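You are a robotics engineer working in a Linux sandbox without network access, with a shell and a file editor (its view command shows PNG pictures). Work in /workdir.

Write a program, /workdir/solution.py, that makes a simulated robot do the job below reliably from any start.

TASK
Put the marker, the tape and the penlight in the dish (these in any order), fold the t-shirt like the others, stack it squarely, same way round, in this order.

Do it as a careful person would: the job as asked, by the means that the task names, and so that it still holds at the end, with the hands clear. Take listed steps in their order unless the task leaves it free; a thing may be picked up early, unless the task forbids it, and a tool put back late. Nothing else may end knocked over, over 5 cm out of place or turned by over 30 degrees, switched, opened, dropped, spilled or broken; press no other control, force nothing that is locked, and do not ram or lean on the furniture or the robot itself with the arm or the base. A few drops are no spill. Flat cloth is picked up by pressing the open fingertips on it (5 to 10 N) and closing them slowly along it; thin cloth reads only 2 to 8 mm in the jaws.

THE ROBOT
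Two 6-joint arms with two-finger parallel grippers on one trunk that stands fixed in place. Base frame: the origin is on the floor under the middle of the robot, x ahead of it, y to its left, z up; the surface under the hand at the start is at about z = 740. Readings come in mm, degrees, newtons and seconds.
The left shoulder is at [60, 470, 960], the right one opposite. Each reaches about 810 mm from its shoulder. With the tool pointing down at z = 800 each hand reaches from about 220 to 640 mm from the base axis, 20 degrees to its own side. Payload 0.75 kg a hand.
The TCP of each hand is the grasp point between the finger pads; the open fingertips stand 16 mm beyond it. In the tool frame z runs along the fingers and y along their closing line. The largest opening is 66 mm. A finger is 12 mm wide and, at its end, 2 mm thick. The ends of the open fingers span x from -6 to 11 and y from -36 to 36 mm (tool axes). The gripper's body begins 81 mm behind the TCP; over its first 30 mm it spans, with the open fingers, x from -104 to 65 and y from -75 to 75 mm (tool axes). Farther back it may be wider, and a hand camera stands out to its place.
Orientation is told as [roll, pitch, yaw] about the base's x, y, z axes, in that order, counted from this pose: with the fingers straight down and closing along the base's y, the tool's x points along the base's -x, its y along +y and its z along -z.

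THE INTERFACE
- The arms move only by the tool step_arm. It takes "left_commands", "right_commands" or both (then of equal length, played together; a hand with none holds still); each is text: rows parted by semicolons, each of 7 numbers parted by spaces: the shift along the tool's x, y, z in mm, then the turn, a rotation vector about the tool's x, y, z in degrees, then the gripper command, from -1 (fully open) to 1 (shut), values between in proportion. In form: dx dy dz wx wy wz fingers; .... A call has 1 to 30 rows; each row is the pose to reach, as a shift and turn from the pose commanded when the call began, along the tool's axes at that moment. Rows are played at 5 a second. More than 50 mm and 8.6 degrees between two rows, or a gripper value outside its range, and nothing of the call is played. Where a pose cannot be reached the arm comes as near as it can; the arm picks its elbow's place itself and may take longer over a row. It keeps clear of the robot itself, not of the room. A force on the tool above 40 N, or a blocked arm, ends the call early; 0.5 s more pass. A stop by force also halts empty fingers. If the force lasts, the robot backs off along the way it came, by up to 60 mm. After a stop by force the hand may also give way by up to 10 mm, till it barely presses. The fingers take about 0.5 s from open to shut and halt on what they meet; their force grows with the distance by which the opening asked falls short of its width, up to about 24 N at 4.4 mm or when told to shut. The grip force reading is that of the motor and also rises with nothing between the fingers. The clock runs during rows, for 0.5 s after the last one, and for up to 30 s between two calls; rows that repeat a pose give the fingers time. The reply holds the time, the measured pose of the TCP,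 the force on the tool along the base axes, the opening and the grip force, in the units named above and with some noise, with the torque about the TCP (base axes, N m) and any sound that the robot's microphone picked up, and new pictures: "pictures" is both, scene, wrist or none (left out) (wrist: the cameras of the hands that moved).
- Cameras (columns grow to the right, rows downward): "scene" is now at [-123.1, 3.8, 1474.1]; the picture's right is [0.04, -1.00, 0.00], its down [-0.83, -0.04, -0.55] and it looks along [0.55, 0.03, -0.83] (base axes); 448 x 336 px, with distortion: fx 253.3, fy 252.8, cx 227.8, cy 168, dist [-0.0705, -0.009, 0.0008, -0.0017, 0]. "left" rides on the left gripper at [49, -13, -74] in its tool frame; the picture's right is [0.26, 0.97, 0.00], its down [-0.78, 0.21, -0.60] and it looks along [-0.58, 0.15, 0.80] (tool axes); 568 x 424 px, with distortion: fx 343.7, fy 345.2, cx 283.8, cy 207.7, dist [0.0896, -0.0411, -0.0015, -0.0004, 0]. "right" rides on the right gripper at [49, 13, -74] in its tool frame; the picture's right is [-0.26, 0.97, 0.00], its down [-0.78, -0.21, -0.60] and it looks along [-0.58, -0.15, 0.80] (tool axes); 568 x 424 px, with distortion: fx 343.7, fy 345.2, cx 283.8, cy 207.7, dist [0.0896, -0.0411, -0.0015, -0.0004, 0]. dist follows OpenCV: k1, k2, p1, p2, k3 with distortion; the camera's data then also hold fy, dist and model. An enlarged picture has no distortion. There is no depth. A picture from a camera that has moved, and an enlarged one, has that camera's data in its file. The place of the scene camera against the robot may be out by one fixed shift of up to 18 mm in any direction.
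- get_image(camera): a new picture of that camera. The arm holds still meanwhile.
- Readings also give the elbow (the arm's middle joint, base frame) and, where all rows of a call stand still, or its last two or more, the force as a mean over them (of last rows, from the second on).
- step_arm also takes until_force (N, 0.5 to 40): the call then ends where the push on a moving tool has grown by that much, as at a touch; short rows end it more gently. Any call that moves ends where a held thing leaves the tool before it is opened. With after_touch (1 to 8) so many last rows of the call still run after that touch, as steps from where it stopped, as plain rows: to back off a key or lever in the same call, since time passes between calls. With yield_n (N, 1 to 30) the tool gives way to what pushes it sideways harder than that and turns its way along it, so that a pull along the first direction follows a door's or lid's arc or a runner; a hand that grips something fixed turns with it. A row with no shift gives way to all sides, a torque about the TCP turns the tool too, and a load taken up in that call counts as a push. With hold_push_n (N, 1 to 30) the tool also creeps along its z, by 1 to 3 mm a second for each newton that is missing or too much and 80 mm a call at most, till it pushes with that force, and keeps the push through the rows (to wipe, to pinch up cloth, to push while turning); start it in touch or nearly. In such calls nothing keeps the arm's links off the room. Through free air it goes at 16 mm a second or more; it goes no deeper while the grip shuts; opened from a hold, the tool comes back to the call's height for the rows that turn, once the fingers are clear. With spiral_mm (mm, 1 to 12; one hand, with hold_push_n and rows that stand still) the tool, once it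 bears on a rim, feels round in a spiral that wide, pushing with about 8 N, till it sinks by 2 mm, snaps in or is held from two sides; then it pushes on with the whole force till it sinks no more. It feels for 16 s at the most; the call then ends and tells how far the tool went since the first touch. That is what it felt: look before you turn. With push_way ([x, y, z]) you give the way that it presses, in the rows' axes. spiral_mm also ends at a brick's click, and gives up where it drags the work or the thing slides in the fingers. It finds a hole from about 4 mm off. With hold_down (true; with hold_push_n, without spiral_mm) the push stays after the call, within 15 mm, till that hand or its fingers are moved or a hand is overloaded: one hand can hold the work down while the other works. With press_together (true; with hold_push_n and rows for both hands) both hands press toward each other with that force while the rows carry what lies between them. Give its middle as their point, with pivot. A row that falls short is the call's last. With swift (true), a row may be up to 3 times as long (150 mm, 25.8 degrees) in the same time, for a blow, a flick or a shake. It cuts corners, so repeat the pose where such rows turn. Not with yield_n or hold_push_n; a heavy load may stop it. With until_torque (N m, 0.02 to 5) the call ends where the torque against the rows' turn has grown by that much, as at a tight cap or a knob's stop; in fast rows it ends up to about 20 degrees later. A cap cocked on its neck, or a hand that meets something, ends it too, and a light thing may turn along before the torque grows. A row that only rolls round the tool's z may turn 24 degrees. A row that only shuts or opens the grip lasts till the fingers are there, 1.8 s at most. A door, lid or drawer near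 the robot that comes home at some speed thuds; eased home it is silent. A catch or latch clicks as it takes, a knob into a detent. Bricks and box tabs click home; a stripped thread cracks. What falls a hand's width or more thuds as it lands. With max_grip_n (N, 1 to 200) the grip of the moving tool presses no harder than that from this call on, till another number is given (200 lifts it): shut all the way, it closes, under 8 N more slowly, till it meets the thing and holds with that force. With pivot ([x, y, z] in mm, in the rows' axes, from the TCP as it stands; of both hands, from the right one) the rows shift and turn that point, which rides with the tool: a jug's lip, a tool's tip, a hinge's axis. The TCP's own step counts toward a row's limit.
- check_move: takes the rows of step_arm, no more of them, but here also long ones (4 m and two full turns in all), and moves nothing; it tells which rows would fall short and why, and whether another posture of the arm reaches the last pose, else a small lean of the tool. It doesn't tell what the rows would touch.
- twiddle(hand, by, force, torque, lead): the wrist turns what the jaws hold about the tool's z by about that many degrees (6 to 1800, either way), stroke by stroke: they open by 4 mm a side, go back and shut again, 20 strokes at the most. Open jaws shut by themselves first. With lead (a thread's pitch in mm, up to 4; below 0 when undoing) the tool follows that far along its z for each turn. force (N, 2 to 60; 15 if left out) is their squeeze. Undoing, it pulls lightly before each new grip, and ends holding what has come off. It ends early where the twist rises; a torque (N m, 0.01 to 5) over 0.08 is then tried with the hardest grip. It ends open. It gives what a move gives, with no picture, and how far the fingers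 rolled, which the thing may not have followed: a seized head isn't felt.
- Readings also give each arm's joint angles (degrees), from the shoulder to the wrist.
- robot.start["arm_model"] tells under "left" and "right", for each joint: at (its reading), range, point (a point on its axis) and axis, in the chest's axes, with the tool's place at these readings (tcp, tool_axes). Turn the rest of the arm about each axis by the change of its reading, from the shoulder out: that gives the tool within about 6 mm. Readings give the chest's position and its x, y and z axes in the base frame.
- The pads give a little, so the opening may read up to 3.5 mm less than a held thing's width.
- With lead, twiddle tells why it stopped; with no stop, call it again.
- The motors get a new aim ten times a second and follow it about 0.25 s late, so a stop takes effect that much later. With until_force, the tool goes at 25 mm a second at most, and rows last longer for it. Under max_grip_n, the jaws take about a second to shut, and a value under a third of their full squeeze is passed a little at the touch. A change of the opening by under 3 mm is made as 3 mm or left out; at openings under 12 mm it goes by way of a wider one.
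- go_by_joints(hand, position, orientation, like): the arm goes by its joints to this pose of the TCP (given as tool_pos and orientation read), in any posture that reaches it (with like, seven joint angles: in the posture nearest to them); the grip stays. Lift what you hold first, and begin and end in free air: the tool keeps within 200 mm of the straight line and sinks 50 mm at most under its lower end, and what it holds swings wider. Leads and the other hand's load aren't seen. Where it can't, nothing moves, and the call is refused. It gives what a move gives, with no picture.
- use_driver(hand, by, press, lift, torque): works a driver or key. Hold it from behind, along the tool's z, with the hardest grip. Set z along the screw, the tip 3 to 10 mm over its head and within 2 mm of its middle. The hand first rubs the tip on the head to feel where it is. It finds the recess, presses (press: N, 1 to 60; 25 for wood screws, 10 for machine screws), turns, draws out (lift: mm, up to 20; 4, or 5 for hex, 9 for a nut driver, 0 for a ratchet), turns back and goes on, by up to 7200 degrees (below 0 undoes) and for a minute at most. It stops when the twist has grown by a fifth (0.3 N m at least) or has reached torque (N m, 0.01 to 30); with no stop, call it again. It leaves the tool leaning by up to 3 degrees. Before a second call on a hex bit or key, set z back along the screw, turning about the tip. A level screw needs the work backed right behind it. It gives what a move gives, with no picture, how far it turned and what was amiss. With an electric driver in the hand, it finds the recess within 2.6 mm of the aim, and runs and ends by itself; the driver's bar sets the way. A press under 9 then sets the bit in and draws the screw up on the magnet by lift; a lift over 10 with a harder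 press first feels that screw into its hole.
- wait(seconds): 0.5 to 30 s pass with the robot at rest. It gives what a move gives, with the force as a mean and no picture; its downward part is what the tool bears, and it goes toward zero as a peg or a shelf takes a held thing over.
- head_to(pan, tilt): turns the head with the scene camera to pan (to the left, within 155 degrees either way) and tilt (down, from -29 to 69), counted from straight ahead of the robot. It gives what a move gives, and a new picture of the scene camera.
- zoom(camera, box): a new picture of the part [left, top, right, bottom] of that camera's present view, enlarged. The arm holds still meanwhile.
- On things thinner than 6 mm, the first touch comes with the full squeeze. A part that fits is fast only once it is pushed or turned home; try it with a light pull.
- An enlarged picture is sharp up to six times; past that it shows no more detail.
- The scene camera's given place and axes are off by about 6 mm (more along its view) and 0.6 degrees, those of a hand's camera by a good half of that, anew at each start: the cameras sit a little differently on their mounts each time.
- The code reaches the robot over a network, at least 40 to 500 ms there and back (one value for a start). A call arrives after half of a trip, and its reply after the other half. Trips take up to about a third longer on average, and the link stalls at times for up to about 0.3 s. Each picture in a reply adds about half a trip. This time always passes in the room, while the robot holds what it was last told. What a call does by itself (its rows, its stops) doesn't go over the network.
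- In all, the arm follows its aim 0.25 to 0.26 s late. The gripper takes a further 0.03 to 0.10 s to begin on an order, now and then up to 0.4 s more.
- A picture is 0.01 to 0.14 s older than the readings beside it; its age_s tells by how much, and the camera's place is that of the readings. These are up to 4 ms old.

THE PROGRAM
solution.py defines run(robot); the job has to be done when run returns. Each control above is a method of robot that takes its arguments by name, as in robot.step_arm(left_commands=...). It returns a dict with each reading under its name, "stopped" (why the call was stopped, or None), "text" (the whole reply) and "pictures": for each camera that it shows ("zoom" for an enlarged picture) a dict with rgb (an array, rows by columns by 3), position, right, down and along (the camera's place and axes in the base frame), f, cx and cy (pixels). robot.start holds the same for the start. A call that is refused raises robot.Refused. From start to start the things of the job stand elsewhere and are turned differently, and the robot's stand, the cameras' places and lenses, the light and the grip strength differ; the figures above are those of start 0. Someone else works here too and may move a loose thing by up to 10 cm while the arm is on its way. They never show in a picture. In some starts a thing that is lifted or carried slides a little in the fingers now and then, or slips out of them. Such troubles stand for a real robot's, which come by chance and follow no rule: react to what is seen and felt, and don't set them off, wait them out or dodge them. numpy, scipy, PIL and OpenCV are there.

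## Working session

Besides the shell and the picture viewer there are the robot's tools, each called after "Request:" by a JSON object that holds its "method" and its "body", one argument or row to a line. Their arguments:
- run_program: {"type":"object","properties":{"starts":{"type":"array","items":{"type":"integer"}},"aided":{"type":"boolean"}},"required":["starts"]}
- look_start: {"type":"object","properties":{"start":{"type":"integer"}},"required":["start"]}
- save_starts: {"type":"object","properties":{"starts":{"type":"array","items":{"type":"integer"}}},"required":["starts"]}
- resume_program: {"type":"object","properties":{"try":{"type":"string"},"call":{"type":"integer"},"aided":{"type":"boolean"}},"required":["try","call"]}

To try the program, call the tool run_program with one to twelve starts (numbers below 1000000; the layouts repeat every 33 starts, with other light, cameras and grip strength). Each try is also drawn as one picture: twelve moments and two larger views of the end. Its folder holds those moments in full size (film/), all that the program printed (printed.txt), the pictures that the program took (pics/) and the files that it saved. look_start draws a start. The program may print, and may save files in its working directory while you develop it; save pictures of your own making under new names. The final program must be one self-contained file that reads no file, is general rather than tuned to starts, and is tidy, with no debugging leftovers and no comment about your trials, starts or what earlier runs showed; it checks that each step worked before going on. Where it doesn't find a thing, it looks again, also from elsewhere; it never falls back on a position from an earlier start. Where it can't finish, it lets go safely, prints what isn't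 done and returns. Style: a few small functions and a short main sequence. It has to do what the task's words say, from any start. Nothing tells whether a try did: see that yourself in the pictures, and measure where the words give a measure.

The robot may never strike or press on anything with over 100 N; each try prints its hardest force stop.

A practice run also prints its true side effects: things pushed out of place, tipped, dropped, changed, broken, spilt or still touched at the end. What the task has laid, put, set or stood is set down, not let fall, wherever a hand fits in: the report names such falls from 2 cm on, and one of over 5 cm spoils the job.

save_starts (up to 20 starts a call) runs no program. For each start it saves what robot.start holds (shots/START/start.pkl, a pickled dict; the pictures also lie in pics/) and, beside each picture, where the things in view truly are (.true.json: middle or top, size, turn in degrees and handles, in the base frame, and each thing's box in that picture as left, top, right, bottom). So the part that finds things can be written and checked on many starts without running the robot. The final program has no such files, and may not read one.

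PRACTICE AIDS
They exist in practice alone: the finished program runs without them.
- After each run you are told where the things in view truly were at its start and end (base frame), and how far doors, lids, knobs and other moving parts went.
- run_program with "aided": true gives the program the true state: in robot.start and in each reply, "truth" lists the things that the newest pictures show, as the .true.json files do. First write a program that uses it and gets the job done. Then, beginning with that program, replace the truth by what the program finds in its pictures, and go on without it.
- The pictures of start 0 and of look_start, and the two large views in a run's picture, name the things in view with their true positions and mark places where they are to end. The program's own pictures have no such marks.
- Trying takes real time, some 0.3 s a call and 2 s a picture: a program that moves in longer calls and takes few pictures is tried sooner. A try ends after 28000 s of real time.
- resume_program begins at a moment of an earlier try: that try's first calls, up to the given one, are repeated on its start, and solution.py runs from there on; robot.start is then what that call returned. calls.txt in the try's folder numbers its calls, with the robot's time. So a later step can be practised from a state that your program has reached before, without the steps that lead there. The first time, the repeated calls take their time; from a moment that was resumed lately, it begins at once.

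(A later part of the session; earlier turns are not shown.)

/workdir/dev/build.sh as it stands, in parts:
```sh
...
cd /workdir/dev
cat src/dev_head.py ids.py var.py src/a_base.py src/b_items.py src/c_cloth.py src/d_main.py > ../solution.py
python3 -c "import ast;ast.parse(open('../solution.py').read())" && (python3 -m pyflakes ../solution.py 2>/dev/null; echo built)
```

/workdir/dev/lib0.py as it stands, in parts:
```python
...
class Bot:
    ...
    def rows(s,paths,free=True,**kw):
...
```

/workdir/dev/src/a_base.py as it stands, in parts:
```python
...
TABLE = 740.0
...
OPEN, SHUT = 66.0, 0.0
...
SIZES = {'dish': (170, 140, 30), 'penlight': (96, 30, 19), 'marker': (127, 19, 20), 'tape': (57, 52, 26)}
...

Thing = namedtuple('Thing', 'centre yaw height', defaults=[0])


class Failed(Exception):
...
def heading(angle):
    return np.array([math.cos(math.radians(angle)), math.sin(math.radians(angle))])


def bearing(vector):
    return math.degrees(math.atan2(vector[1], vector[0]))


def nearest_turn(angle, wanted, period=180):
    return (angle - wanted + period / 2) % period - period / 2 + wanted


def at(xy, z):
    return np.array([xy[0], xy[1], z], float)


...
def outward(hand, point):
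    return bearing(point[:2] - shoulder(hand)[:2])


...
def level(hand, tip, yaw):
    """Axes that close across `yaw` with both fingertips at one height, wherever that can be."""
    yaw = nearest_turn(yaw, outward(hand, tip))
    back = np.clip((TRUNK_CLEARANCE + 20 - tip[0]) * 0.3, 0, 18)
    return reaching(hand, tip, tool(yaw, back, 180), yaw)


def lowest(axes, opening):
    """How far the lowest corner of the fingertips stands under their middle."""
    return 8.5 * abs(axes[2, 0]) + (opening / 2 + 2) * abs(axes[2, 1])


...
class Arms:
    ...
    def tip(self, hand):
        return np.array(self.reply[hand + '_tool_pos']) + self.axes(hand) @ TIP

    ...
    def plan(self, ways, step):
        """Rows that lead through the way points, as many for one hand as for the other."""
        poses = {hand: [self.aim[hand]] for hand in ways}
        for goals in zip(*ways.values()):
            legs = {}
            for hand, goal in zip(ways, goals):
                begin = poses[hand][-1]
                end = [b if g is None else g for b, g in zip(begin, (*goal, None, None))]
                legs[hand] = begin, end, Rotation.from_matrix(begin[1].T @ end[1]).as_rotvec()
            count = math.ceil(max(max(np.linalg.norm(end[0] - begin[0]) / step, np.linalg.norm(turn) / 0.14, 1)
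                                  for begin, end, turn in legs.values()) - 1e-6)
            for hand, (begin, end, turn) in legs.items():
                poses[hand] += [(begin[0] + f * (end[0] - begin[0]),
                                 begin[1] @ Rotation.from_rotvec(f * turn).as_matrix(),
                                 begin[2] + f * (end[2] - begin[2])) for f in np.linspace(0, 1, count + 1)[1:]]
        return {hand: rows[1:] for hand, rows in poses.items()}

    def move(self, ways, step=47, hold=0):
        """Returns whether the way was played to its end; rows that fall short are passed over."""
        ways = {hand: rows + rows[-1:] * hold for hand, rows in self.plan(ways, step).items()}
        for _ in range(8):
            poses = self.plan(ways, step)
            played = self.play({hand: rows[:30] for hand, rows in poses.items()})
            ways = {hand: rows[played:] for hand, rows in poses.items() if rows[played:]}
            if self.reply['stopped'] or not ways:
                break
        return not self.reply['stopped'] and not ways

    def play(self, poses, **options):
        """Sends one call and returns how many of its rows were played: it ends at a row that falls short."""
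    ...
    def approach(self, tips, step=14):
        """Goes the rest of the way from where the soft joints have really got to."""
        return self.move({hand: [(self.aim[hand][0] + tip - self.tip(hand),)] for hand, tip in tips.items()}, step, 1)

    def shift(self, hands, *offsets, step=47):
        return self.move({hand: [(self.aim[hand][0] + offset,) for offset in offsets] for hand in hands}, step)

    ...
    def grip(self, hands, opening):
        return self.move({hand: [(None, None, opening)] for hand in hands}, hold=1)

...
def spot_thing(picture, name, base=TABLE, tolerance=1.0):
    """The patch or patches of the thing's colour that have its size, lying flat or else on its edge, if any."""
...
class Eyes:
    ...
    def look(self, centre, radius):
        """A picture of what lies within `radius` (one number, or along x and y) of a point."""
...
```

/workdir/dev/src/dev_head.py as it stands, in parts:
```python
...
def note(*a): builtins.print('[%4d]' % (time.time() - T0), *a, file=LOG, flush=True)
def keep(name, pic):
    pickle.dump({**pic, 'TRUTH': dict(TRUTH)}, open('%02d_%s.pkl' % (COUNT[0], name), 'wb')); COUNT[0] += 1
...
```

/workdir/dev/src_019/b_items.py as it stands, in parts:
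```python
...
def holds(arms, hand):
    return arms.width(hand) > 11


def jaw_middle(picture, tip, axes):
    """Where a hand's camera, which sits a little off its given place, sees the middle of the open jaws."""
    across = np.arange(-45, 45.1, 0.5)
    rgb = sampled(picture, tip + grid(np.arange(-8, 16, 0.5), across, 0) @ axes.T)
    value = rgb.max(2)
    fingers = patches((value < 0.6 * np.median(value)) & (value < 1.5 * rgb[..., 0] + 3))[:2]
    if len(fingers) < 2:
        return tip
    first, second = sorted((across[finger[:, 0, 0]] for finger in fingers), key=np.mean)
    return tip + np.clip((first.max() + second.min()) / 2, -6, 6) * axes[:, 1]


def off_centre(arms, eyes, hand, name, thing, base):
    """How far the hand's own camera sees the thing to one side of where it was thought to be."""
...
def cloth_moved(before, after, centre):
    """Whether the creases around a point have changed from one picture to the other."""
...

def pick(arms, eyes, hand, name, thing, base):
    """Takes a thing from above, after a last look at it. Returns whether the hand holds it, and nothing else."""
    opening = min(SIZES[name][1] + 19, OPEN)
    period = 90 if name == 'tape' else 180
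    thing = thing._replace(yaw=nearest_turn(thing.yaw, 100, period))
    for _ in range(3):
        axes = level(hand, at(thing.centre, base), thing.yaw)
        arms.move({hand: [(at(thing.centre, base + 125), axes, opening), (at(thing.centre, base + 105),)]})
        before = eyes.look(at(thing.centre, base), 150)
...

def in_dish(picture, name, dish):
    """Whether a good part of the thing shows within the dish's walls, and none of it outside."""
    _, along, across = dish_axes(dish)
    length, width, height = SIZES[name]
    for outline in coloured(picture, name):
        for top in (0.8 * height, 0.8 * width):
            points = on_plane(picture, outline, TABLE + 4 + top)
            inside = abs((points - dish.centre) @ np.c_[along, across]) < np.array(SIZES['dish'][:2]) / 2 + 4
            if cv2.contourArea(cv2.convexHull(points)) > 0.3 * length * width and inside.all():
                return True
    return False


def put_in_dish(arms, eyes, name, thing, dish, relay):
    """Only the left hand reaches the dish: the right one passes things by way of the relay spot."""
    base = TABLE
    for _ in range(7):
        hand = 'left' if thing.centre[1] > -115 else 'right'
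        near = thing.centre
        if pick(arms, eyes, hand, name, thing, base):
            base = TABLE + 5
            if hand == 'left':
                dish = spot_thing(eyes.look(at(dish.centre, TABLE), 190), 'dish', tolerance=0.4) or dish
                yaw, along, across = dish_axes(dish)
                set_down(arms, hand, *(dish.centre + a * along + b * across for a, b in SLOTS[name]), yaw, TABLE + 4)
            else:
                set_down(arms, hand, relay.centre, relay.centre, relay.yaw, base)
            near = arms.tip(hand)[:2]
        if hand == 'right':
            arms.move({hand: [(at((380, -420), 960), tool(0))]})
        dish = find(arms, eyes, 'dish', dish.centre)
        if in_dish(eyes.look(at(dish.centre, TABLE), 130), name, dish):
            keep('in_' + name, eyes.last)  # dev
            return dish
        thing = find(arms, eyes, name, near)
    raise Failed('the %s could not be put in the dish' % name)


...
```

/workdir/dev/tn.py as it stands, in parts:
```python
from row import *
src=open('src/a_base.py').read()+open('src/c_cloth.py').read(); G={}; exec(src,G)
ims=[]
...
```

```bash
cd /workdir/dev; cat src/d_main.py; cat var.py; cat mock.py
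```

```text
def run(robot):
    K.update(variant(robot))  # dev
    arms, eyes = Arms(robot), Eyes(robot)
    try:
        eyes.calibrate(arms)
        arms.park()
        pile = survey_pile(arms, eyes)
        note('pile', np.round(pile.frame.neck), round(pile.frame.yaw, 1), np.round(pile[1:]))  # dev
        table = Frame(pile.frame(-K['ahead'] - K['more'], pile.width / 2 + 381)[:2], pile.frame.yaw)
        relay = relay_spot(eyes.look((380, 0, TABLE), 200))
        things = {name: find(arms, eyes, name) for name in ('dish', *SLOTS)}
        home = things.pop('dish')
        dish = slide_dish(arms, eyes, home, max(home.centre[1], table(0, 462)[1]))
        for name, thing in things.items():
            dish = put_in_dish(arms, eyes, name, thing, dish, relay)
        arms.park()
        note('items done', arms.reply['t'], joints(arms))  # dev
        if not K.get('items_only'):  # dev
            fold_hem(arms, eyes, table, pile.length)
            _, shirt = spread_shirt(eyes, table(150, 0))
            state('half', eyes); note(' shirt', np.round(shirt.neck), round(shirt.yaw, 1))  # dev
            bare = pile_from_above(arms, eyes, pile)
            arms.park(['right'])
            fold_side(arms, eyes, 'right', shirt, pile.width, K['fh'])
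            fold_side(arms, eyes, 'left', shirt, pile.width, K['fh'] + K['fh2'])
            shirt = draw_to_pile(arms, eyes, shirt, pile)
            arms.move({'right': [(at((330, -700), 1000), tool(0))]})
            eyes.look(pile.frame(180, 140, 790), (230, 340)); state('dragged', eyes)  # dev
            turn_onto_pile(arms, eyes, shirt, pile)
            square_corners(arms, eyes, pile, bare)
        dish = slide_dish(arms, eyes, find(arms, eyes, 'dish', dish.centre), home.centre[1])
        arms.park()
        eyes.look(at(dish.centre, TABLE), 130); keep('rawdish', eyes.last); note('done', arms.reply['t'])  # dev
    except Failed as failure:
        print('Not done:', failure)
        note('FAILED', failure)  # dev
Z={.25:25,.65:0}
VAR={15:dict(), 17:dict(slack=(24,-26)), 21:dict(slack=(60,-26)), 23:dict(zig=Z,drag_d=180), 13:dict(roll=(0,15)),
 14:dict(zig={.25:15,.65:0},turn_d=204,slack=(24,-26)), 16:dict(slack=(24,-26),roll=(0,15),zig=Z,drag_d=180,gap=-12), 18:dict(slack=(42,-10),roll=(8,8),gap=-12),
 19:dict(pics=0,turn_d=208), 3:dict(roll=(15,22),slack=(24,-40),turn_step=47), 22:dict(arc=60,zig=Z,slack=(30,-26),push=0,edepth=1), 20:dict(roll=(0,15),leans=(20,-10,-20),slack=(30,-26),gap=-12)}
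import os,sys,pickle,numpy as np
os.makedirs('/tmp/mock',exist_ok=True); os.chdir('/tmp/mock')
src=open('/workdir/solution.py').read(); G={}; exec(src,G)
from scipy.spatial.transform import Rotation as Rot
import inspect
R11='/workdir/runs/011_start0/'; D=pickle.load(open('/workdir/runs/012_start6/data.pkl','rb'))
class M:
    Refused=Exception
    def __init__(s,sid):
        s.start=pickle.load(open(f'/workdir/shots/{sid}/start.pkl','rb')); s.s=dict(s.start,stopped=None,text=''); s.n=0
    def get_image(s,camera): return {'pictures':{camera:D['scene']}}
    def head_to(s,**k): return {'pictures':{'scene':D['scene']}}
    def step_arm(s,until_force=None,hold_push_n=None,**k):
        s.s=dict(s.s); s.n+=1
        for key,t in k.items():
            h=key[:-9]; rows=np.array([[float(x) for x in r.split()] for r in t.split(';')]); assert len(rows)<=30
            a=np.vstack([np.zeros(7),rows]); assert np.linalg.norm(np.diff(a[:,:3],axis=0),axis=1).max()<=50,rows
            r=Rot.from_rotvec(a[:,3:6],degrees=True); assert np.degrees((r[:-1].inv()*r[1:]).magnitude()).max()<8.6
            R=Rot.from_euler('xyz',s.s[h+'_orientation'],degrees=True).as_matrix()@G['DOWN']
            p=np.array(s.s[h+'_tool_pos'])+R@rows[-1,:3]
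            if until_force and len(k)==1: p[2]=793
            s.s[h+'_tool_pos']=p.tolist(); s.s[h+'_orientation']=Rot.from_matrix(R@r[-1].as_matrix()@G['DOWN']).as_euler('xyz',degrees=True).tolist(); s.s[h+'_width']=max(3,(1-rows[-1,6])*33)
            s.s['t']+=len(rows)/5/len(k)+.3
        return s.s
    def zoom(s,camera,box):
        if camera!='scene':
            import glob; st=[f.function for f in inspect.stack()]
            return {'pictures':{'zoom':pickle.load(open(glob.glob('/workdir/runs/016_start9/*_w%s01.pkl'%('end' if 'square_corners' in st else 'dragged'))[0],'rb'))}}
        st=[f.function for f in inspect.stack()]; assert box[2]>box[0] and box[3]>box[1],box
        for f,p in (('survey_pile',D['R']),('free_hem',D['M']),('take_hem',D['M']),('fold_hem','02_up2'),('fold_side','04_half'),('draw_to_pile','05_flap'),('draw_packet','05_flap'),('turn_onto_pile','07_dragged'),('pile_state','08_end'),('square_corners','08_end')):
            if f in st: return {'pictures':{'zoom':pickle.load(open(R11+p+'.pkl','rb')) if isinstance(p,str) else p}}
        return {'pictures':{'zoom':pickle.load(open(R11+'04_half.pkl','rb')) if 'spread_shirt' in st else D['M']}}
G['Eyes'].calibrate=lambda *a:None
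if os.environ.get('ITEMS'):
    m=M(0); a,e=G['Arms'](m),G['Eyes'](m); G['K'].update(G['BASE']); t=G['spot_thing'](D['M'],'marker'); G['spot_thing']=lambda *a,**k:t; G['holds']=lambda *a:True; G['find']=lambda *a:t
    try: G['put_in_dish'](a,e,'marker',t,t,G['relay_spot'](D['M']))
    except G['Failed'] as f: print(f)
LF=G['left_fold']; G['left_fold']=lambda o,s,p:LF(o,s,p) if s.neck[1]>-200 else 262; G['free_hem']=lambda *a,**k:False; G['find']=lambda a,e,n,near=None:G['Thing'](np.array([300.,400]),0); G['slide_dish']=lambda a,e,d,y:d; G['put_in_dish']=lambda a,e,n,t,d,r:d; G['pick']=lambda *a:False
G['TRUTH']['work t-shirt']={'corners':[[526, -438, 793], [191, -448, 797], [193, -677, 777], [507, -723, 799]]}
for sid in map(int,sys.argv[1:]):
    m=M(sid); G['run'](m); print(sid,m.n,m.s['t'])
```

```bash
cd /workdir/dev; cp -r src src_020; cat row.py; cat wv.py; cat st.py; ls ../runs | tail -30; for s in 15 17 22 13 19 3 18 21 20; do echo "== $s"; grep -E " side | pull | fold | ppinch| held" ../runs/020_start$s/log.txt | cut -c1-150; done
```

```text
from viz import *
OFF={2:(100,0),3:(100,0),4:(50,0),19:(50,0),28:(50,0),20:(0,-50),**{k:(0,50) for k in (7,14,16,24)},**{k:(50,50) for k in (12,13,18,22,27,30,32)}}
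def tile(f,n,s,w):
    p=loadpic(f); ox,oy=OFF.get(s%33,(0,0))
    if n.startswith('end'): im=ortho([p],z=795,xr=(160+ox,600+ox),yr=(-820+oy,-380+oy),res=440/w,grid=False); cv2.rectangle(im,(int(63*w/440),int(32*w/440)),(int(349*w/440),int(404*w/440)),(255,255,255),1)
    elif n=='flap': im=ortho([p],z=750,xr=(170+ox,610+ox),yr=(-290+oy,150+oy),res=440/w,grid=False)
    elif n=='dragged': im=ortho([p],z=750,xr=(170+ox,610+ox),yr=(-580+oy,-140+oy),res=440/w,grid=False)
    elif n.startswith('rawturn'): im=ortho([p],z=800,xr=(160+ox,660+ox),yr=(-720+oy,-220+oy),res=500/w,grid=False)
    elif n in('half','init','freed'): im=ortho([p],z=745,xr=(150,930),yr=(-450+oy,330+oy),res=780/w,grid=False)
    else: im=cv2.resize(p['rgb'],(w,int(w*p['rgb'].shape[0]/p['rgb'].shape[1])),interpolation=cv2.INTER_AREA)
    o=np.zeros((w,w,3),np.uint8); im=im[:w,:w]; o[:im.shape[0],:im.shape[1]]=im; cv2.putText(o,f'{s} {n}',(3,12),0,.42,(0,0,0),3); cv2.putText(o,f'{s} {n}',(3,12),0,.42,(255,255,0),1); return o
if __name__=='__main__':
    run,starts,names,cols=sys.argv[1],sys.argv[2].split(','),sys.argv[3].split(','),int(sys.argv[4]); w=int(sys.argv[5]) if len(sys.argv)>5 else 1440//cols; ims=[]
    for s in starts:
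        for n in names:
            f=sorted(glob.glob(f'../runs/{run}_start{s}/[0-9]*_{n}.pkl'))
            ims.append(tile(f[-1],n,int(s),w) if f else np.zeros((w,w,3),np.uint8))
    sheet(ims,cols,'out/b.png')
# wrist views as plan pictures with the detected outlines: wv.py RUN starts rounds cols
from row import *
import os,re
src=open('/workdir/solution.py').read(); cwd=os.getcwd(); os.chdir('/tmp/mock'); G={}; exec(src,G); os.chdir(cwd)
run=sys.argv[1]; ims=[]; w=int(sys.argv[5]) if len(sys.argv)>5 else 400
for s in sys.argv[2].split(','):
    d=f'../runs/{run}_start{s}/'; l=[l for l in open(d+'log.txt') if '] pile [' in l][0]
    v=[float(x) for x in re.findall(r'-?\d+\.?\d*',l[7:])]; pile=G['Pile'](G['Frame'](v[:2],v[2]),*v[3:6]); ox,oy=OFF.get(int(s)%33,(0,0))
    W={-1:sorted(glob.glob(d+'*wpile0.pkl')),1:sorted(glob.glob(d+'*wpile1.pkl'))}
    for r in map(int,sys.argv[3].split(',')):
        if r>=len(W[1])-1: ims.append(np.zeros((w,w,3),np.uint8)); continue
        r=r%(len(W[1])-1); out=np.zeros((w,w,3),np.uint8); res=440/w
        for side in (-1,1):
            b,c=loadpic(W[side][0]),loadpic(W[side][r+1]); under,over=G['outlines_on_pile'](b,c,pile,side)
            sh=under[0]-G['largest_patch'](b,G['tint'](b)<0.78,pile.top-8)[0]
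            im=ortho([c],z=pile.top+17,xr=(160+ox-sh[0],600+ox-sh[0]),yr=(-805+oy-sh[1],-365+oy-sh[1]),res=res,grid=False)[:w,:w].copy()
            im=np.clip(im*(130/np.median(im[im[...,2]>im[...,0]*1.3][:,2])),0,255).astype(np.uint8)
            for o,col in ((under,(255,0,0)),(over,(0,255,0))):
                cv2.polylines(im,[np.int32(np.c_[(-365+oy-o[:,1])/res,(600+ox-o[:,0])/res])],True,col,1)
            sl=slice(0,w//2) if side>0 else slice(w//2,w); out[:,sl]=im[:,sl]
        ims.append(label(out,f'{s} r{r}'))
sheet(ims,int(sys.argv[4]),'out/b.png')
from row import *
run=sys.argv[1]
for s in sys.argv[2].split(','):
    for n in sys.argv[3].split(','):
        for f in glob.glob(f'../runs/{run}_start{s}/*_{n}.pkl'):
            T=loadpic(f)['TRUTH']; t=T['work t-shirt']; o=np.array(T.get('pile',[[0,0]])[0][:2]) if 'pile' in T else None
            off=OFF.get(int(s)%33,(0,0))
            c=np.array(t['corners'])[:,:2]-off; m=c.mean(0); c=[c[np.argmax((c-m)@v)] for v in ((1,1),(-1,1),(-1,-1),(1,-1))]
            print(s.rjust(2),n.ljust(7),'FL,NL,NR,FR',' '.join('%d,%d'%tuple(p) for p in c),'neck %d,%d'%tuple(np.array(t['neck'][:2])-off),'top',int(t['top_z']),t.get('lies_open'))
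018_start20
018_start3
018_start5
018_start7
018_start8
018_start9
019_start0
019_start1
019_start10
019_start11
019_start12
019_start2
019_start20
019_start3
019_start5
019_start7
019_start8
019_start9
020_start13
020_start14
020_start15
020_start16
020_start17
020_start18
020_start19
020_start20
020_start21
020_start22
020_start23
020_start3
== 15
[1169]  fold 509 turned 0.9 neck [566. -46.] [554.0, -51.0, 742.0]
[1335]  fold 279 turned -1.9 neck [ 572. -294.] [563.0, -293.0, 742.0]
[1363]  fold 264 turned -1.8 neck [ 572. -294.] [563.0, -308.0, 742.0]
[1775]  side -1 insets [32, 13, -3, 1, 13] far 5 near 11
[1775]  side 1 insets [-19, -17, -17, -16, -23] far -10 near 1
[1775]  pull 321 12 -22 17
[1775]  pull 62 28 -19 23
[1840]  ppinch 2 [1.8, -1.1, 3.3] -1 [1.2, -3.8, 9.3] 7.0
[1863]  held 5.2
[1958]  ppinch 3 [0.0, -0.4, 3.3] -3 [7.9, -5.5, 9.3] 5.2
[1981]  held 4.9
[2042]  side -1 insets [3, -3, -10, -14, -10] far -9 near 12
[2042]  side 1 insets [-15, -13, -15, -12, -11] far -14 near -6
== 17
[ 991]  fold 500 turned 1.2 neck [560. -55.] [550.0, -59.0, 742.0]
[1135]  fold 278 turned -0.2 neck [ 570. -296.] [567.0, -291.0, 742.0]
[1153]  fold 259 turned -0.1 neck [ 570. -296.] [568.0, -310.0, 742.0]
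[1509]  side -1 insets [55, 28, 9, 9, 10] far 13 near -6
[1509]  side 1 insets [-15, -15, -17, -15, -18] far -11 near 5
[1509]  pull 330 10 -18 14
[1509]  pull 62 58 -15 51
[1582]  ppinch 4 [0.8, -0.6, 4.2] 0 [-1.2, -1.3, 10.3] 8.4
[1604]  held 6.9
[1730]  ppinch 5 [1.5, -0.8, 3.0] -2 [2.8, -2.2, 10.6] 3.6
[1768]  held 3.4
[1830]  side -1 insets [6, 0, 1, -3, -4] far 0 near -3
[1830]  side 1 insets [-9, -8, -7, -6, -5] far -10 near -1
== 22
[ 199] STOP 99.6 stopped in row 1 (left hand): the held thing left the tool; the commanded pose is now the measured one 16 [] {'left': (array([381., 4
[1062]  fold 506 turned 0.0 neck [612.  -2.] [604.0, -7.0, 742.0]
[1194]  fold 282 turned 1.6 neck [ 619. -247.] [607.0, -230.0, 742.0]
[1215]  fold 263 turned 1.7 neck [ 619. -247.] [608.0, -249.0, 742.0]
[1586]  side -1 insets [37, 15, 9, 12, 36] far 11 near -10
[1586]  side 1 insets [-30, -27, -17, -20, -20] far -8 near 7
[1586]  pull 335 36 -20 29
[1586]  pull 62 36 -30 33
[1637]  ppinch 2 [0.8, -1.4, 4.0] 0 [2.9, -5.9, 7.4] 9.4
[1670]  held 7.6
[1769]  ppinch 2 [2.6, -0.9, 4.1] -3 [10.6, -5.0, 4.1] 4.0
[1800]  held 3.6
[1848]  side -1 insets [-9, -7, -4, -5, 6] far -1 near -17
[1848]  side 1 insets [-26, -15, -12, -7, -8] far -8 near -2
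== 13
[ 876]  fold 509 turned 1.5 neck [596.   4.] [586.0, -2.0, 742.0]
[1002]  fold 270 turned -1.4 neck [ 613. -246.] [607.0, -253.0, 742.0]
[1016]  fold 260 turned -1.2 neck [ 613. -246.] [608.0, -262.0, 742.0]
[1329]  side -1 insets [46, 18, 9, 8, 11] far 13 near 8
[1329]  side 1 insets [-24, -17, -16, -14, -9] far -4 near -7
[1329]  pull 62 43 -22 36
[1409]  ppinch 4 [1.4, -0.8, 3.1] 0 [3.5, -2.4, 10.3] 4.2
[1439]  held 3.9
[1526]  side -1 insets [11, 4, -2, 3, 15] far -5 near 9
[1526]  side 1 insets [-12, -9, -10, -8, -4] far -10 near -7
== 19
[ 973]  fold 500 turned 1.6 neck [622. -65.] [612.0, -62.0, 742.0]
[1218]  fold 298 turned 0.2 neck [ 625. -304.] [619.0, -275.0, 742.0]
[1243]  fold 268 turned -0.4 neck [ 625. -304.] [619.0, -307.0, 742.0]
[1262]  fold 262 turned -0.5 neck [ 625. -304.] [619.0, -314.0, 742.0]
[1648]  side -1 insets [61, 25, 8, 8, 13] far 15 near 13
[1648]  side 1 insets [-20, -22, -25, -28, -28] far -6 near 10
[1648]  pull 320 13 -29 21
[1648]  pull 62 69 -20 62
[1719]  ppinch 4 [1.4, -1.2, 3.3] -4 [2.2, -6.4, 8.9] 7.9
[1744]  held 5.2
[1842]  ppinch 4 [-7.5, 3.8, 2.5] -5 [4.5, -3.6, 10.0] 4.2
[1866]  held 3.9
[1916]  side -1 insets [17, 6, 25, -9, -6] far 6 near 14
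[1916]  side 1 insets [-10, -12, -17, -21, -23] far -15 near 8
[1916]  pull 62 17 -10 14
[1968]  ppinch 3 [-10.9, 7.3, 3.4] -6 [5.9, -4.3, 8.3] 5.0
[1986]  held 4.7
== 3
[ 950]  fold 489 turned 2.9 neck [653. -67.] [649.0, -66.0, 742.0]
[1107]  fold 285 turned 2.3 neck [ 663. -300.] [655.0, -279.0, 742.0]
[1124]  fold 258 turned 2.3 neck [ 663. -300.] [655.0, -307.0, 742.0]
[1479]  side -1 insets [47, 41, 12, 11, 37] far 21 near -20
[1479]  side 1 insets [-7, -9, -12, -11, -12] far 5 near -9
[1479]  pull 331 37 -12 30
[1479]  pull 62 54 -7 47
[1567]  ppinch 4 [1.4, -1.6, 5.9] 4 [1.5, -3.6, 7.5] 7.5
[1595]  held 7.0
[1712]  ppinch 7 [1.4, 0.2, 1.7] 3 [12.7, -8.2, 8.8] 2.3
[1817]  held 1.8
[1915]  side -1 insets [44, 30, 8, 7, 7] far 13 near -21
[1915]  side 1 insets [-3, -6, -9, -8, -10] far 14 near -24
[1915]  pull 62 43 -3 36
[1956]  ppinch 3 [6.2, -3.7, 6.6] 4 [-1.8, -0.1, 10.4] 4.4
[2023]  held 4.2
[2093]  side -1 insets [24, 13, 7, 7, 6] far 16 near -22
[2093]  side 1 insets [-5, -8, -11, -10, -11] far 8 near -26
[2093]  pull 62 24 -5 17
== 18
[ 919]  fold 528 turned 2.1 neck [614.  -6.] [604.0, -6.0, 742.0]
[1070]  fold 293 turned 1.2 neck [ 617. -270.] [608.0, -253.0, 742.0]
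[1087]  fold 273 turned 0.5 neck [ 617. -270.] [607.0, -277.0, 742.0]
[1101]  fold 266 turned 0.3 neck [ 617. -270.] [607.0, -287.0, 742.0]
[1470]  side -1 insets [86, 39, 23, 27, 56] far 65 near 11
[1470]  side 1 insets [-34, -33, -28, -32, -34] far 2 near -1
[1470]  pull 315 50 -33 43
[1470]  pull 62 86 -34 79
[1534]  ppinch 2 [0.4, -1.7, 4.3] -3 [2.3, -2.3, 10.0] 8.6
[1569]  held 7.6
[1669]  ppinch 4 [2.0, -0.7, 3.4] -10 [7.1, -4.9, 5.1] 0.0
[1731]  side -1 insets [118, 39, 13, 0, 3] far 66 near 10
[1731]  side 1 insets [-10, -4, -7, -14, -26] far -5 near 6
[1731]  pull 62 82 -9 75
[1774]  ppinch 6 [2.1, -1.1, 2.9] -9 [4.3, -3.1, 4.4] 0.0
[1830]  side -1 insets [61, 33, 27, -4, 0] far 14 near 13
[1830]  side 1 insets [-3, 2, -3, -13, -25] far -11 near 12
[1830]  pull 62 65 -3 58
== 21
[1048]  fold 493 turned 1.1 neck [557. -61.] [548.0, -64.0, 742.0]
[1184]  fold 270 turned 0.7 neck [ 568. -294.] [562.0, -294.0, 742.0]
[1203]  fold 261 turned 0.8 neck [ 568. -294.] [563.0, -303.0, 742.0]
[1565]  side -1 insets [44, 8, -5, 2, 10] far 15 near 9
[1565]  side 1 insets [-7, -12, -17, -17, -20] far -11 near 12
[1565]  pull 317 11 -20 16
[1565]  pull 62 39 -6 32
[1647]  ppinch 3 [0.4, -0.4, 4.9] 2 [3.7, -8.4, 5.6] 3.8
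[1673]  held 3.8
[1766]  ppinch 4 [2.5, -1.4, 2.8] -8 [10.1, -9.3, 4.5] 0.0
[1814]  side -1 insets [39, 3, -11, -19, -11] far 4 near 14
[1814]  side 1 insets [2, -1, -4, 0, -1] far -20 near 13
[1814]  pull 62 34 -1 27
[1850]  ppinch 4 [2.3, -1.7, 4.8] -8 [10.3, -9.6, 5.0] 0.0
[1886]  side -1 insets [28, -2, -6, -28, -17] far 0 near 22
[1886]  side 1 insets [4, 5, 2, 4, 7] far -26 near 20
[1886]  pull 62 22 5 15
== 20
[ 981]  fold 499 turned 1.6 neck [ 565. -113.] [556.0, -114.0, 742.0]
[1116]  fold 275 turned 1.7 neck [ 567. -342.] [555.0, -339.0, 742.0]
[1465]  side -1 insets [39, 13, 0, 5, 16] far 15 near -23
[1465]  side 1 insets [-4, -11, -22, -20, -21] far -1 near -7
[1465]  pull 336 18 -21 19
[1465]  pull 62 36 -4 29
[1547]  ppinch 3 [0.6, -2.3, 4.3] -3 [3.3, -10.2, 7.3] 0.0
[1655]  ppinch 5 [-8.9, 6.8, 1.9] 0 [11.2, -10.7, 8.9] 2.5
[1695]  held 2.3
[1762]  side -1 insets [11, 5, -2, 3, 16] far 14 near -17
[1762]  side 1 insets [-5, -11, -20, -19, -19] far -3 near -11
[1762]  pull 336 17 -19 18
[1824]  ppinch 5 [-3.2, 5.5, 2.6] -8 [3.2, -10.0, 3.2] 0.0
[1868]  side -1 insets [10, 10, 7, 16, 31] far 11 near -14
[1868]  side 1 insets [-4, -20, -31, -36, -37] far -13 near 2
[1868]  pull 336 33 -37 35
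```

```bash
cd /workdir/dev; python3 row.py 020 15,17,22,13,19,3,18,21,20 flap,dragged,rawturn2,end0 8 200; cp out/b.png out/c.png; python3 wv.py 020 15,17,22,13,19,3,18,21,20 0,-1 6 260
```

```text
(no output)
```

View /workdir/dev/out/c.png

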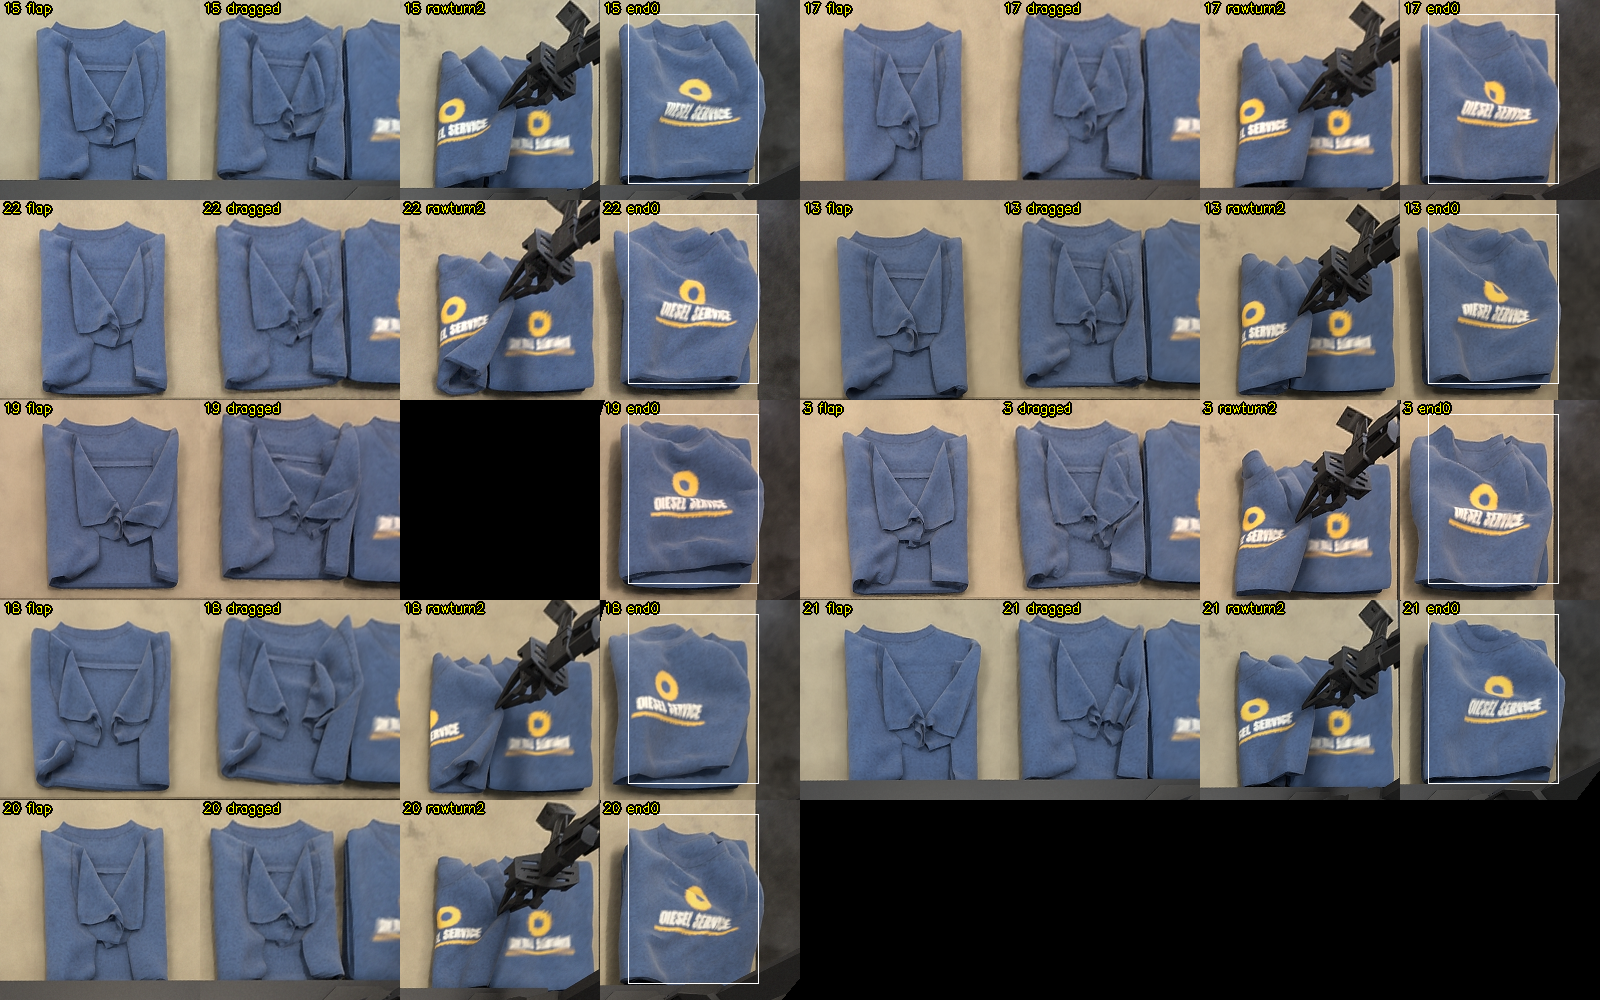

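View /workdir/dev/out/b.png

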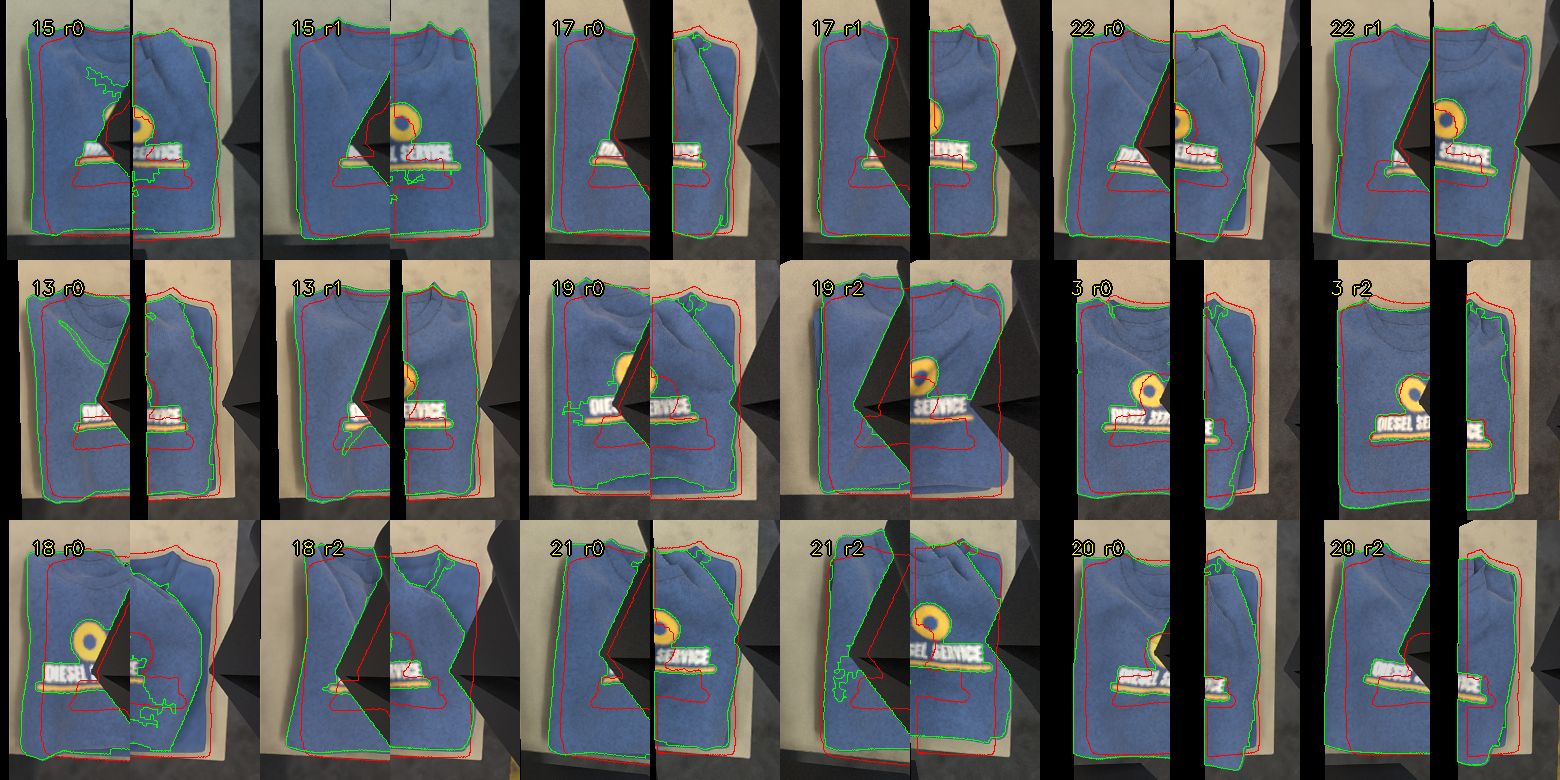

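```bash
cd /workdir/dev; python3 - <<'EOF'
import re
p='src/a_base.py'; s=open(p).read()
s=s.replace('''def lowest(axes, opening):''','''def turn_between(hand, begin, end):
    """The rotation vector from one way point to the next that doesn't lead the wrist into its stop."""
    turn = Rotation.from_matrix(begin[1].T @ end[1]).as_rotvec()
    angle = np.linalg.norm(turn)
    halfway = begin[1] @ Rotation.from_rotvec(turn / 2).as_matrix()
    if angle > 2 and halfway[:2, 0] @ heading(outward(hand, (begin[0] + end[0]) / 2)) > 0:
        return turn * (1 - 2 * math.pi / angle)
    return turn


def lowest(axes, opening):''')
s=s.replace("legs[hand] = begin, end, Rotation.from_matrix(begin[1].T @ end[1]).as_rotvec()","legs[hand] = begin, end, turn_between(hand, begin, end)")
s=s.replace("for _ in range(8):\n            poses = self.plan(ways, step)\n            played = self.play({hand: rows[:30]","for _ in range(10):\n            poses = self.plan(ways, step)\n            played = self.play({hand: rows[:21]")
s=s.replace('''    def shift(self, hands''','''    def settle(self, hand, tip):
        for _ in range(3):
            self.approach({hand: tip})
            if np.linalg.norm(self.tip(hand) - tip) < 2.5:
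                break

    def shift(self, hands''')
s=s.replace('''Thing = namedtuple('Thing', 'centre yaw height', defaults=[0])
''','''Thing = namedtuple('Thing', 'centre yaw height', defaults=[0])
Hold = namedtuple('Hold', 'along height')      # of the fingertips, from the middle of a thing's underside
''')
s=s.replace('''
Thing = namedtuple''','''# Grips to try in turn: along a thing, as a part of its length, and above the usual height.
GRIPS = [(0, 0), (0, 3), (0.3, 3), (-0.3, 3), (0, 7)]

Thing = namedtuple''',1)
open(p,'w').write(s)

p='src/b_items.py'; s=open(p).read()
a=s.index('def pick('); b=s.index('def in_dish(')
s=s[:a]+'''def hover_over(arms, eyes, hand, name, thing, base, opening):
    """Brings the open hand over a thing and looks at it again. Returns the thing as it lies now, if it shows."""
    period = 90 if name == 'tape' else 180
    thing = thing._replace(yaw=nearest_turn(thing.yaw, 100, period))
    for _ in range(3):
        axes = level(hand, at(thing.centre, base), thing.yaw)
        arms.move({hand: [(at(thing.centre, base + 125), axes, opening), (at(thing.centre, base + 105),)]})
        seen = spot_thing(eyes.look(at(thing.centre, base), 150), name, base)
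        note('pick', hand, name, np.round(thing.centre), round(thing.yaw), seen and (np.round(seen.centre), round(seen.yaw), seen.height), {k: TRUTH.get(name, {}).get(k) for k in ('centre', 'yaw')}); keep('pick_' + name, eyes.last)  # dev
        if not seen:
            return None
        turned = nearest_turn(seen.yaw - thing.yaw, 0, period)
        moved = np.linalg.norm(seen.centre - thing.centre)
        thing = Thing(seen.centre, thing.yaw + turned, seen.height)
        if moved < 15 and abs(turned) < 8:
            break
    return thing


def straddle(arms, eyes, hand, name, thing, base):
    """Centres the open fingers just over a thing by the hand's own camera. Returns the place."""
    _, axes, opening = arms.aim[hand]
    height = base + thing.height + 9 + lowest(axes, opening)
    arms.move({hand: [(at(thing.centre, height + 6),)]})
    arms.settle(hand, at(thing.centre, height))
    for _ in range(2):
        aside = off_centre(arms, eyes, hand, name, thing, base)
        note(' aside', np.round(aside, 1), np.round(arms.tip(hand) - at(thing.centre, height), 1))  # dev
        thing = thing._replace(centre=thing.centre + aside)
        if np.linalg.norm(aside) > 2.5:
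            arms.settle(hand, at(thing.centre, height))
        if np.linalg.norm(aside) < 4:
            break
    return thing.centre


def pick(arms, eyes, hand, name, thing, base, grip):
    """Takes a thing from above. Returns the hold if the hand has it, and no cloth with it."""
    length, width, height = SIZES[name]
    opening = min(width + 19, OPEN)
    thing = hover_over(arms, eyes, hand, name, thing, base, opening)
    if not thing:
        return None
    before, axes = eyes.look(at(thing.centre, base), 150), arms.aim[hand][1]
    along, floor = grip[0] * (length - width), base + lowest(axes, opening)
    place = straddle(arms, eyes, hand, name, thing._replace(centre=thing.centre + along * jaw_side(axes)), base)
    goal = at(place, floor + 2 + (height - 19) / 2 + grip[1])
    arms.approach({hand: goal})
    note(' down', grip, np.round(arms.tip(hand) - goal, 1))  # dev
    if arms.tip(hand)[2] > max(goal[2] + 5, floor + 11):
        arms.shift([hand], (0, 0, 100))
        return None
    hold = Hold(along, max(arms.tip(hand)[2] - floor, 2))
    arms.grip([hand], SHUT)
    lifted = holds(arms, hand) and arms.shift([hand], (0, 0, 50), step=30) and holds(arms, hand)
    if lifted and base > TABLE and cloth_moved(before, eyes.look(at(thing.centre, base), 150), thing.centre):
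        arms.approach({hand: goal})
        lifted = False
    keep('lifted_' + name, eyes.last); note(' lifted', lifted, arms.width(hand))  # dev
    if lifted:
        return hold
    arms.grip([hand], opening)
    arms.shift([hand], (0, 0, 90))
    return None


def set_down(arms, hand, hold, entry, place, yaw, base):
    """Carries the held thing low over the table, lowers it at `entry` and leaves it at `place`."""
    axes, width = level(hand, at(place, base), yaw), arms.width(hand)
    entry, place = (point + hold.along * jaw_side(axes) for point in (entry, place))
    floor = base + hold.height + lowest(axes, width)
    if arms.move({hand: [(at(entry, TABLE + 54 + hold.height), axes), (at(entry, floor + 38),)]}, step=35) and holds(arms, hand):
        arms.approach({hand: at(entry, floor + 32)})
        arms.approach({hand: at(entry, floor + 6)})
        arms.approach({hand: at(place, floor)})
        note(' set', np.round(place), round(yaw), np.round(arms.tip(hand) - at(place, floor), 1), arms.width(hand))  # dev
    arms.grip([hand], min(width + 13, OPEN))
    arms.shift([hand], (0, 0, 35), step=18)
    arms.shift([hand], (0, 0, 85))


'''+s[b:]
s=s.replace('''def jaw_middle(''','''def jaw_side(axes):
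    """The level direction along the jaws' faces."""
    return heading(bearing(axes[:, 0]))


def jaw_middle(''')
s=s.replace('''    base = TABLE
    for _ in range(7):
        hand = 'left' if thing.centre[1] > -115 else 'right'
        near = thing.centre
        if pick(arms, eyes, hand, name, thing, base):
            base = TABLE + 5
''','''    base, misses = TABLE, 0
    for _ in range(10):
        hand = 'left' if thing.centre[1] > -115 else 'right'
        near = thing.centre
        hold = pick(arms, eyes, hand, name, thing, base, GRIPS[misses % len(GRIPS)])
        misses = 0 if hold else misses + 1
        if hold:
            base = TABLE + 5
''')
s=s.replace("set_down(arms, hand, *(dish","set_down(arms, hand, hold, *(dish").replace("set_down(arms, hand, relay.centre","set_down(arms, hand, hold, relay.centre")
open(p,'w').write(s)
EOF
grep -n "arms.aim\[hand\]\[1\]" src/*.py | head; for s in 15 17 22 13 19 3 18 21 20; do grep -E " down| set " ../runs/020_start$s/log.txt | cut -c8-100 | tr '\n' '|' | cut -c1-700; echo; done
```

```text
src/b_items.py:144:    before, axes = eyes.look(at(thing.centre, base), 150), arms.aim[hand][1]
 down [0.2 0. ] [-1.2 -1.2 -1.2]| set [280. 433.] -10 [ 1.2 -1.3 -1.3] 29.0| down [ 3.1 -0.4] [-1.9 -0.2 -0.5]| set [413.  -2.] 107 [-0.4 -0.4 -1. ] 51.4| down [2.9 0.9] [-1.9  1.7 -0.5]| set [359. 394.] -11 [-4.7 -2.1  0.8] 51.4| down [0.9 1.8] [-2.7 -2.6 -1.1]| set [413.  -2.] 107 [-0.1 -0.3 -0.8] 16.1| down [2.8 0.8] [-2.1 -1.3 -1.3]| set [297. 359.] -10 [1.  1.7 1. ] 15.7|

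 down [0.1 0.2] [-0.2 -0.1  0.8]| set [270. 424.] 6 [ 8.6 -4.   0.1] 29.1| down [-0.9  0. ] [0.9 0.6 0.4]| set [411.   2.] 108 [1.8 2.9 4. ] 51.8| down [3.3 1.1] [-0.4  0.6  0.7]| set [358. 405.] 6 [-2.1 -7.6  2.6] 51.8| down [-0.5 -1.1] [-0.7  2.1 -0.1]| set [411.   2.] 108 [-0.4  0.3 -1.4] 16.5| down [3.2 1.2] [ 2.7 -2.   4.2]| set [305. 352.] 6 [ 3.3 -0.9  3.4] 15.4|

 down [ 1.9 -0.3] [-2.6  0.2 -1.7]| set [326. 484.] -14 [ 2.4 -1.1 -1.1] 29.2| down [ 3.  -0.2] [-2.8 -1.3 -0.5]| set [309. -68.] 105 [-0.1 -0.4  0. ] 51.8| down [8.  2.3] [-1.   0.5  1.8]| down [7.1 2.2] [-1.8  0.2  2.8]| set [403. 436.] -15 [-2.2 -3.1  3.1] 51.5| down [-0.1  0.4] [-0.1 -0.9  0.3]| set [309. -68.] 105 [-0.2 -0.1 -0.5] 16.6| down [3.7 1.3] [-0.2 -0.3  3.6]| set [334. 404.] -15 [3.5 1.8 5.1] 16.6|

 down [-1.2 -0.5] [-0.2 -0.7 -0.4]| set [313. 483.] 3 [ 3.4 -1.8 -0.4] 29.1| down [ 0.3 -0. ] [ 0.4 -0.6 -1.2]| set [309. -68.] 105 [0.1 0.4 0.3] 51.3| down [8.  2.3] [0.3 0.3 0.6]| set [393. 469.] 2 [ 0.4 -4.   3.8] 51.3| down [0.2 0.4] [-0.2 -1.4 -1.4]| set [309. -68.] 105 [ 0.1 -0.3 -0.2] 16.5| down [6.6 1.7] [-1.5  0.8  0.1]| set [337. 419.] 2 [0.9 2.9 3.4] 15.6|

 down [-0.1  0.1] [-2.1 -0.3  0.2]| set [311. 415.] 2 [ 3.1 -1.3  0.2] 29.1| down [2.9 0.2] [-3.4 -0.8 -0.9]| set [333.  56.] 108 [ 0.8 -1.4 -0.3] 51.7| down [-3.  -1.3] [ 0.2 -1.3 -0.1]| set [398. 387.] 2 [-3.2 -3.9  1.8] 51.4| down [-2.   4.6] [-0.9 -1.5 -1.4]| set [333.  56.] 108 [0.1 0.2 1.3] 16.5| down [-0. -0.] [-0.2 -0.  -1.5]| set [342. 337.] 2 [-0.7  2.6  0.5] 16.5|

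 down [8.  6.8] [-0.9  1.3  1.3]| set [372. 413.] 13 [ 5.3 -1.9  0.5] 29.1| down [0.3 0.1] [-1.5 -1.1  1.2]| set [395.  18.] 108 [-0.7  4.8  4.2] 52.0| down [-0.2 -0.1] [-0.1  0.7 -2.2]| set [463. 401.] 13 [-2.3 -0.7 -1.1] 51.2| down [0.1 0.3] [ 0.4 -1.  -0.5]| set [395.  18.] 108 [1.9 2.1 4.9] 15.6| down [-0.5 -0.2] [-0.6  1.7  1.7]| set [418. 342.] 13 [2.  1.7 1.7] 16.4|

 down [ 3.7 -0.7] [-1.8  0.3 -0.6]| set [317. 472.] -6 [ 5.2 -0.9 -0.3] 29.2| down [2.8 0.4] [-4.1 -1.2 -0.9]| set [309. -68.] 106 [1.4 3.2 2.2] 51.2| down [-1.5 -0.4] [ 0.3 -0.2 15.5]| down [1.2 0.4] [-0.6 -1.4  7.3]| set [398. 434.] -6 [  1.1 -10.7   9.5] 51.2| down [1.9 4.7] [-0.7 -0.6  0.9]| set [309. -68.] 106 [0.4 2.  0.8] 16.6| down [-1.7 -0.5] [ 0.  -0.   0.6]| set [342. 395.] -6 [1.8 3.6 2.4] 15.6|

 down [0.3 1.1] [-1.2 -1.4 -0.8]| set [288. 427.] -8 [ 4.5 -2.5 -1. ] 29.3| down [ 0.8 -0.1] [-0.8  0.7  0.2]| set [413.  -4.] 107 [0.9 0.8 2. ] 51.3| down [-1.7 -0.8] [1.1 0.2 2.3]| set [368. 385.] -8 [-2.  -4.   3.6] 51.7| down [ 0.1 -0.5] [-0.1  0.7 -1.3]| set [413.  -4.] 107 [0.5 0.3 0.4] 16.3| down [0.7 0.3] [-0.9 -0.4 -0.8]| down [0.5 0.2] [ 0.4 -0.3  1.4]| set [298. 346.] -7 [2.1 2.5 3.4] 16.3|

 down [ 1.7 -0.1] [-3.7  1.3 -1.3]| set [288. 378.] -19 [ 2.4 -4.1 -1.5] 29.2| down [-0.2  0.1] [-0.7 -0.5  2.4]| set [387.  22.] 107 [-0.9  0.4 -0.9] 52.1| down [-1.1 -0.4] [-2.4 -0.8  0.1]| set [358. 320.] -19 [-3.1 -1.3  1.2] 51.4| down [-0.1 -0.8] [-0.9  0.  -1.3]| set [387.  22.] 107 [-0.9 -2.2 -2.3] 15.5| down [1.3 0.5] [-0.9 -0.1 -1.7]| set [288. 293.] -19 [-1.5  4.5 -0.6] 16.6|
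```

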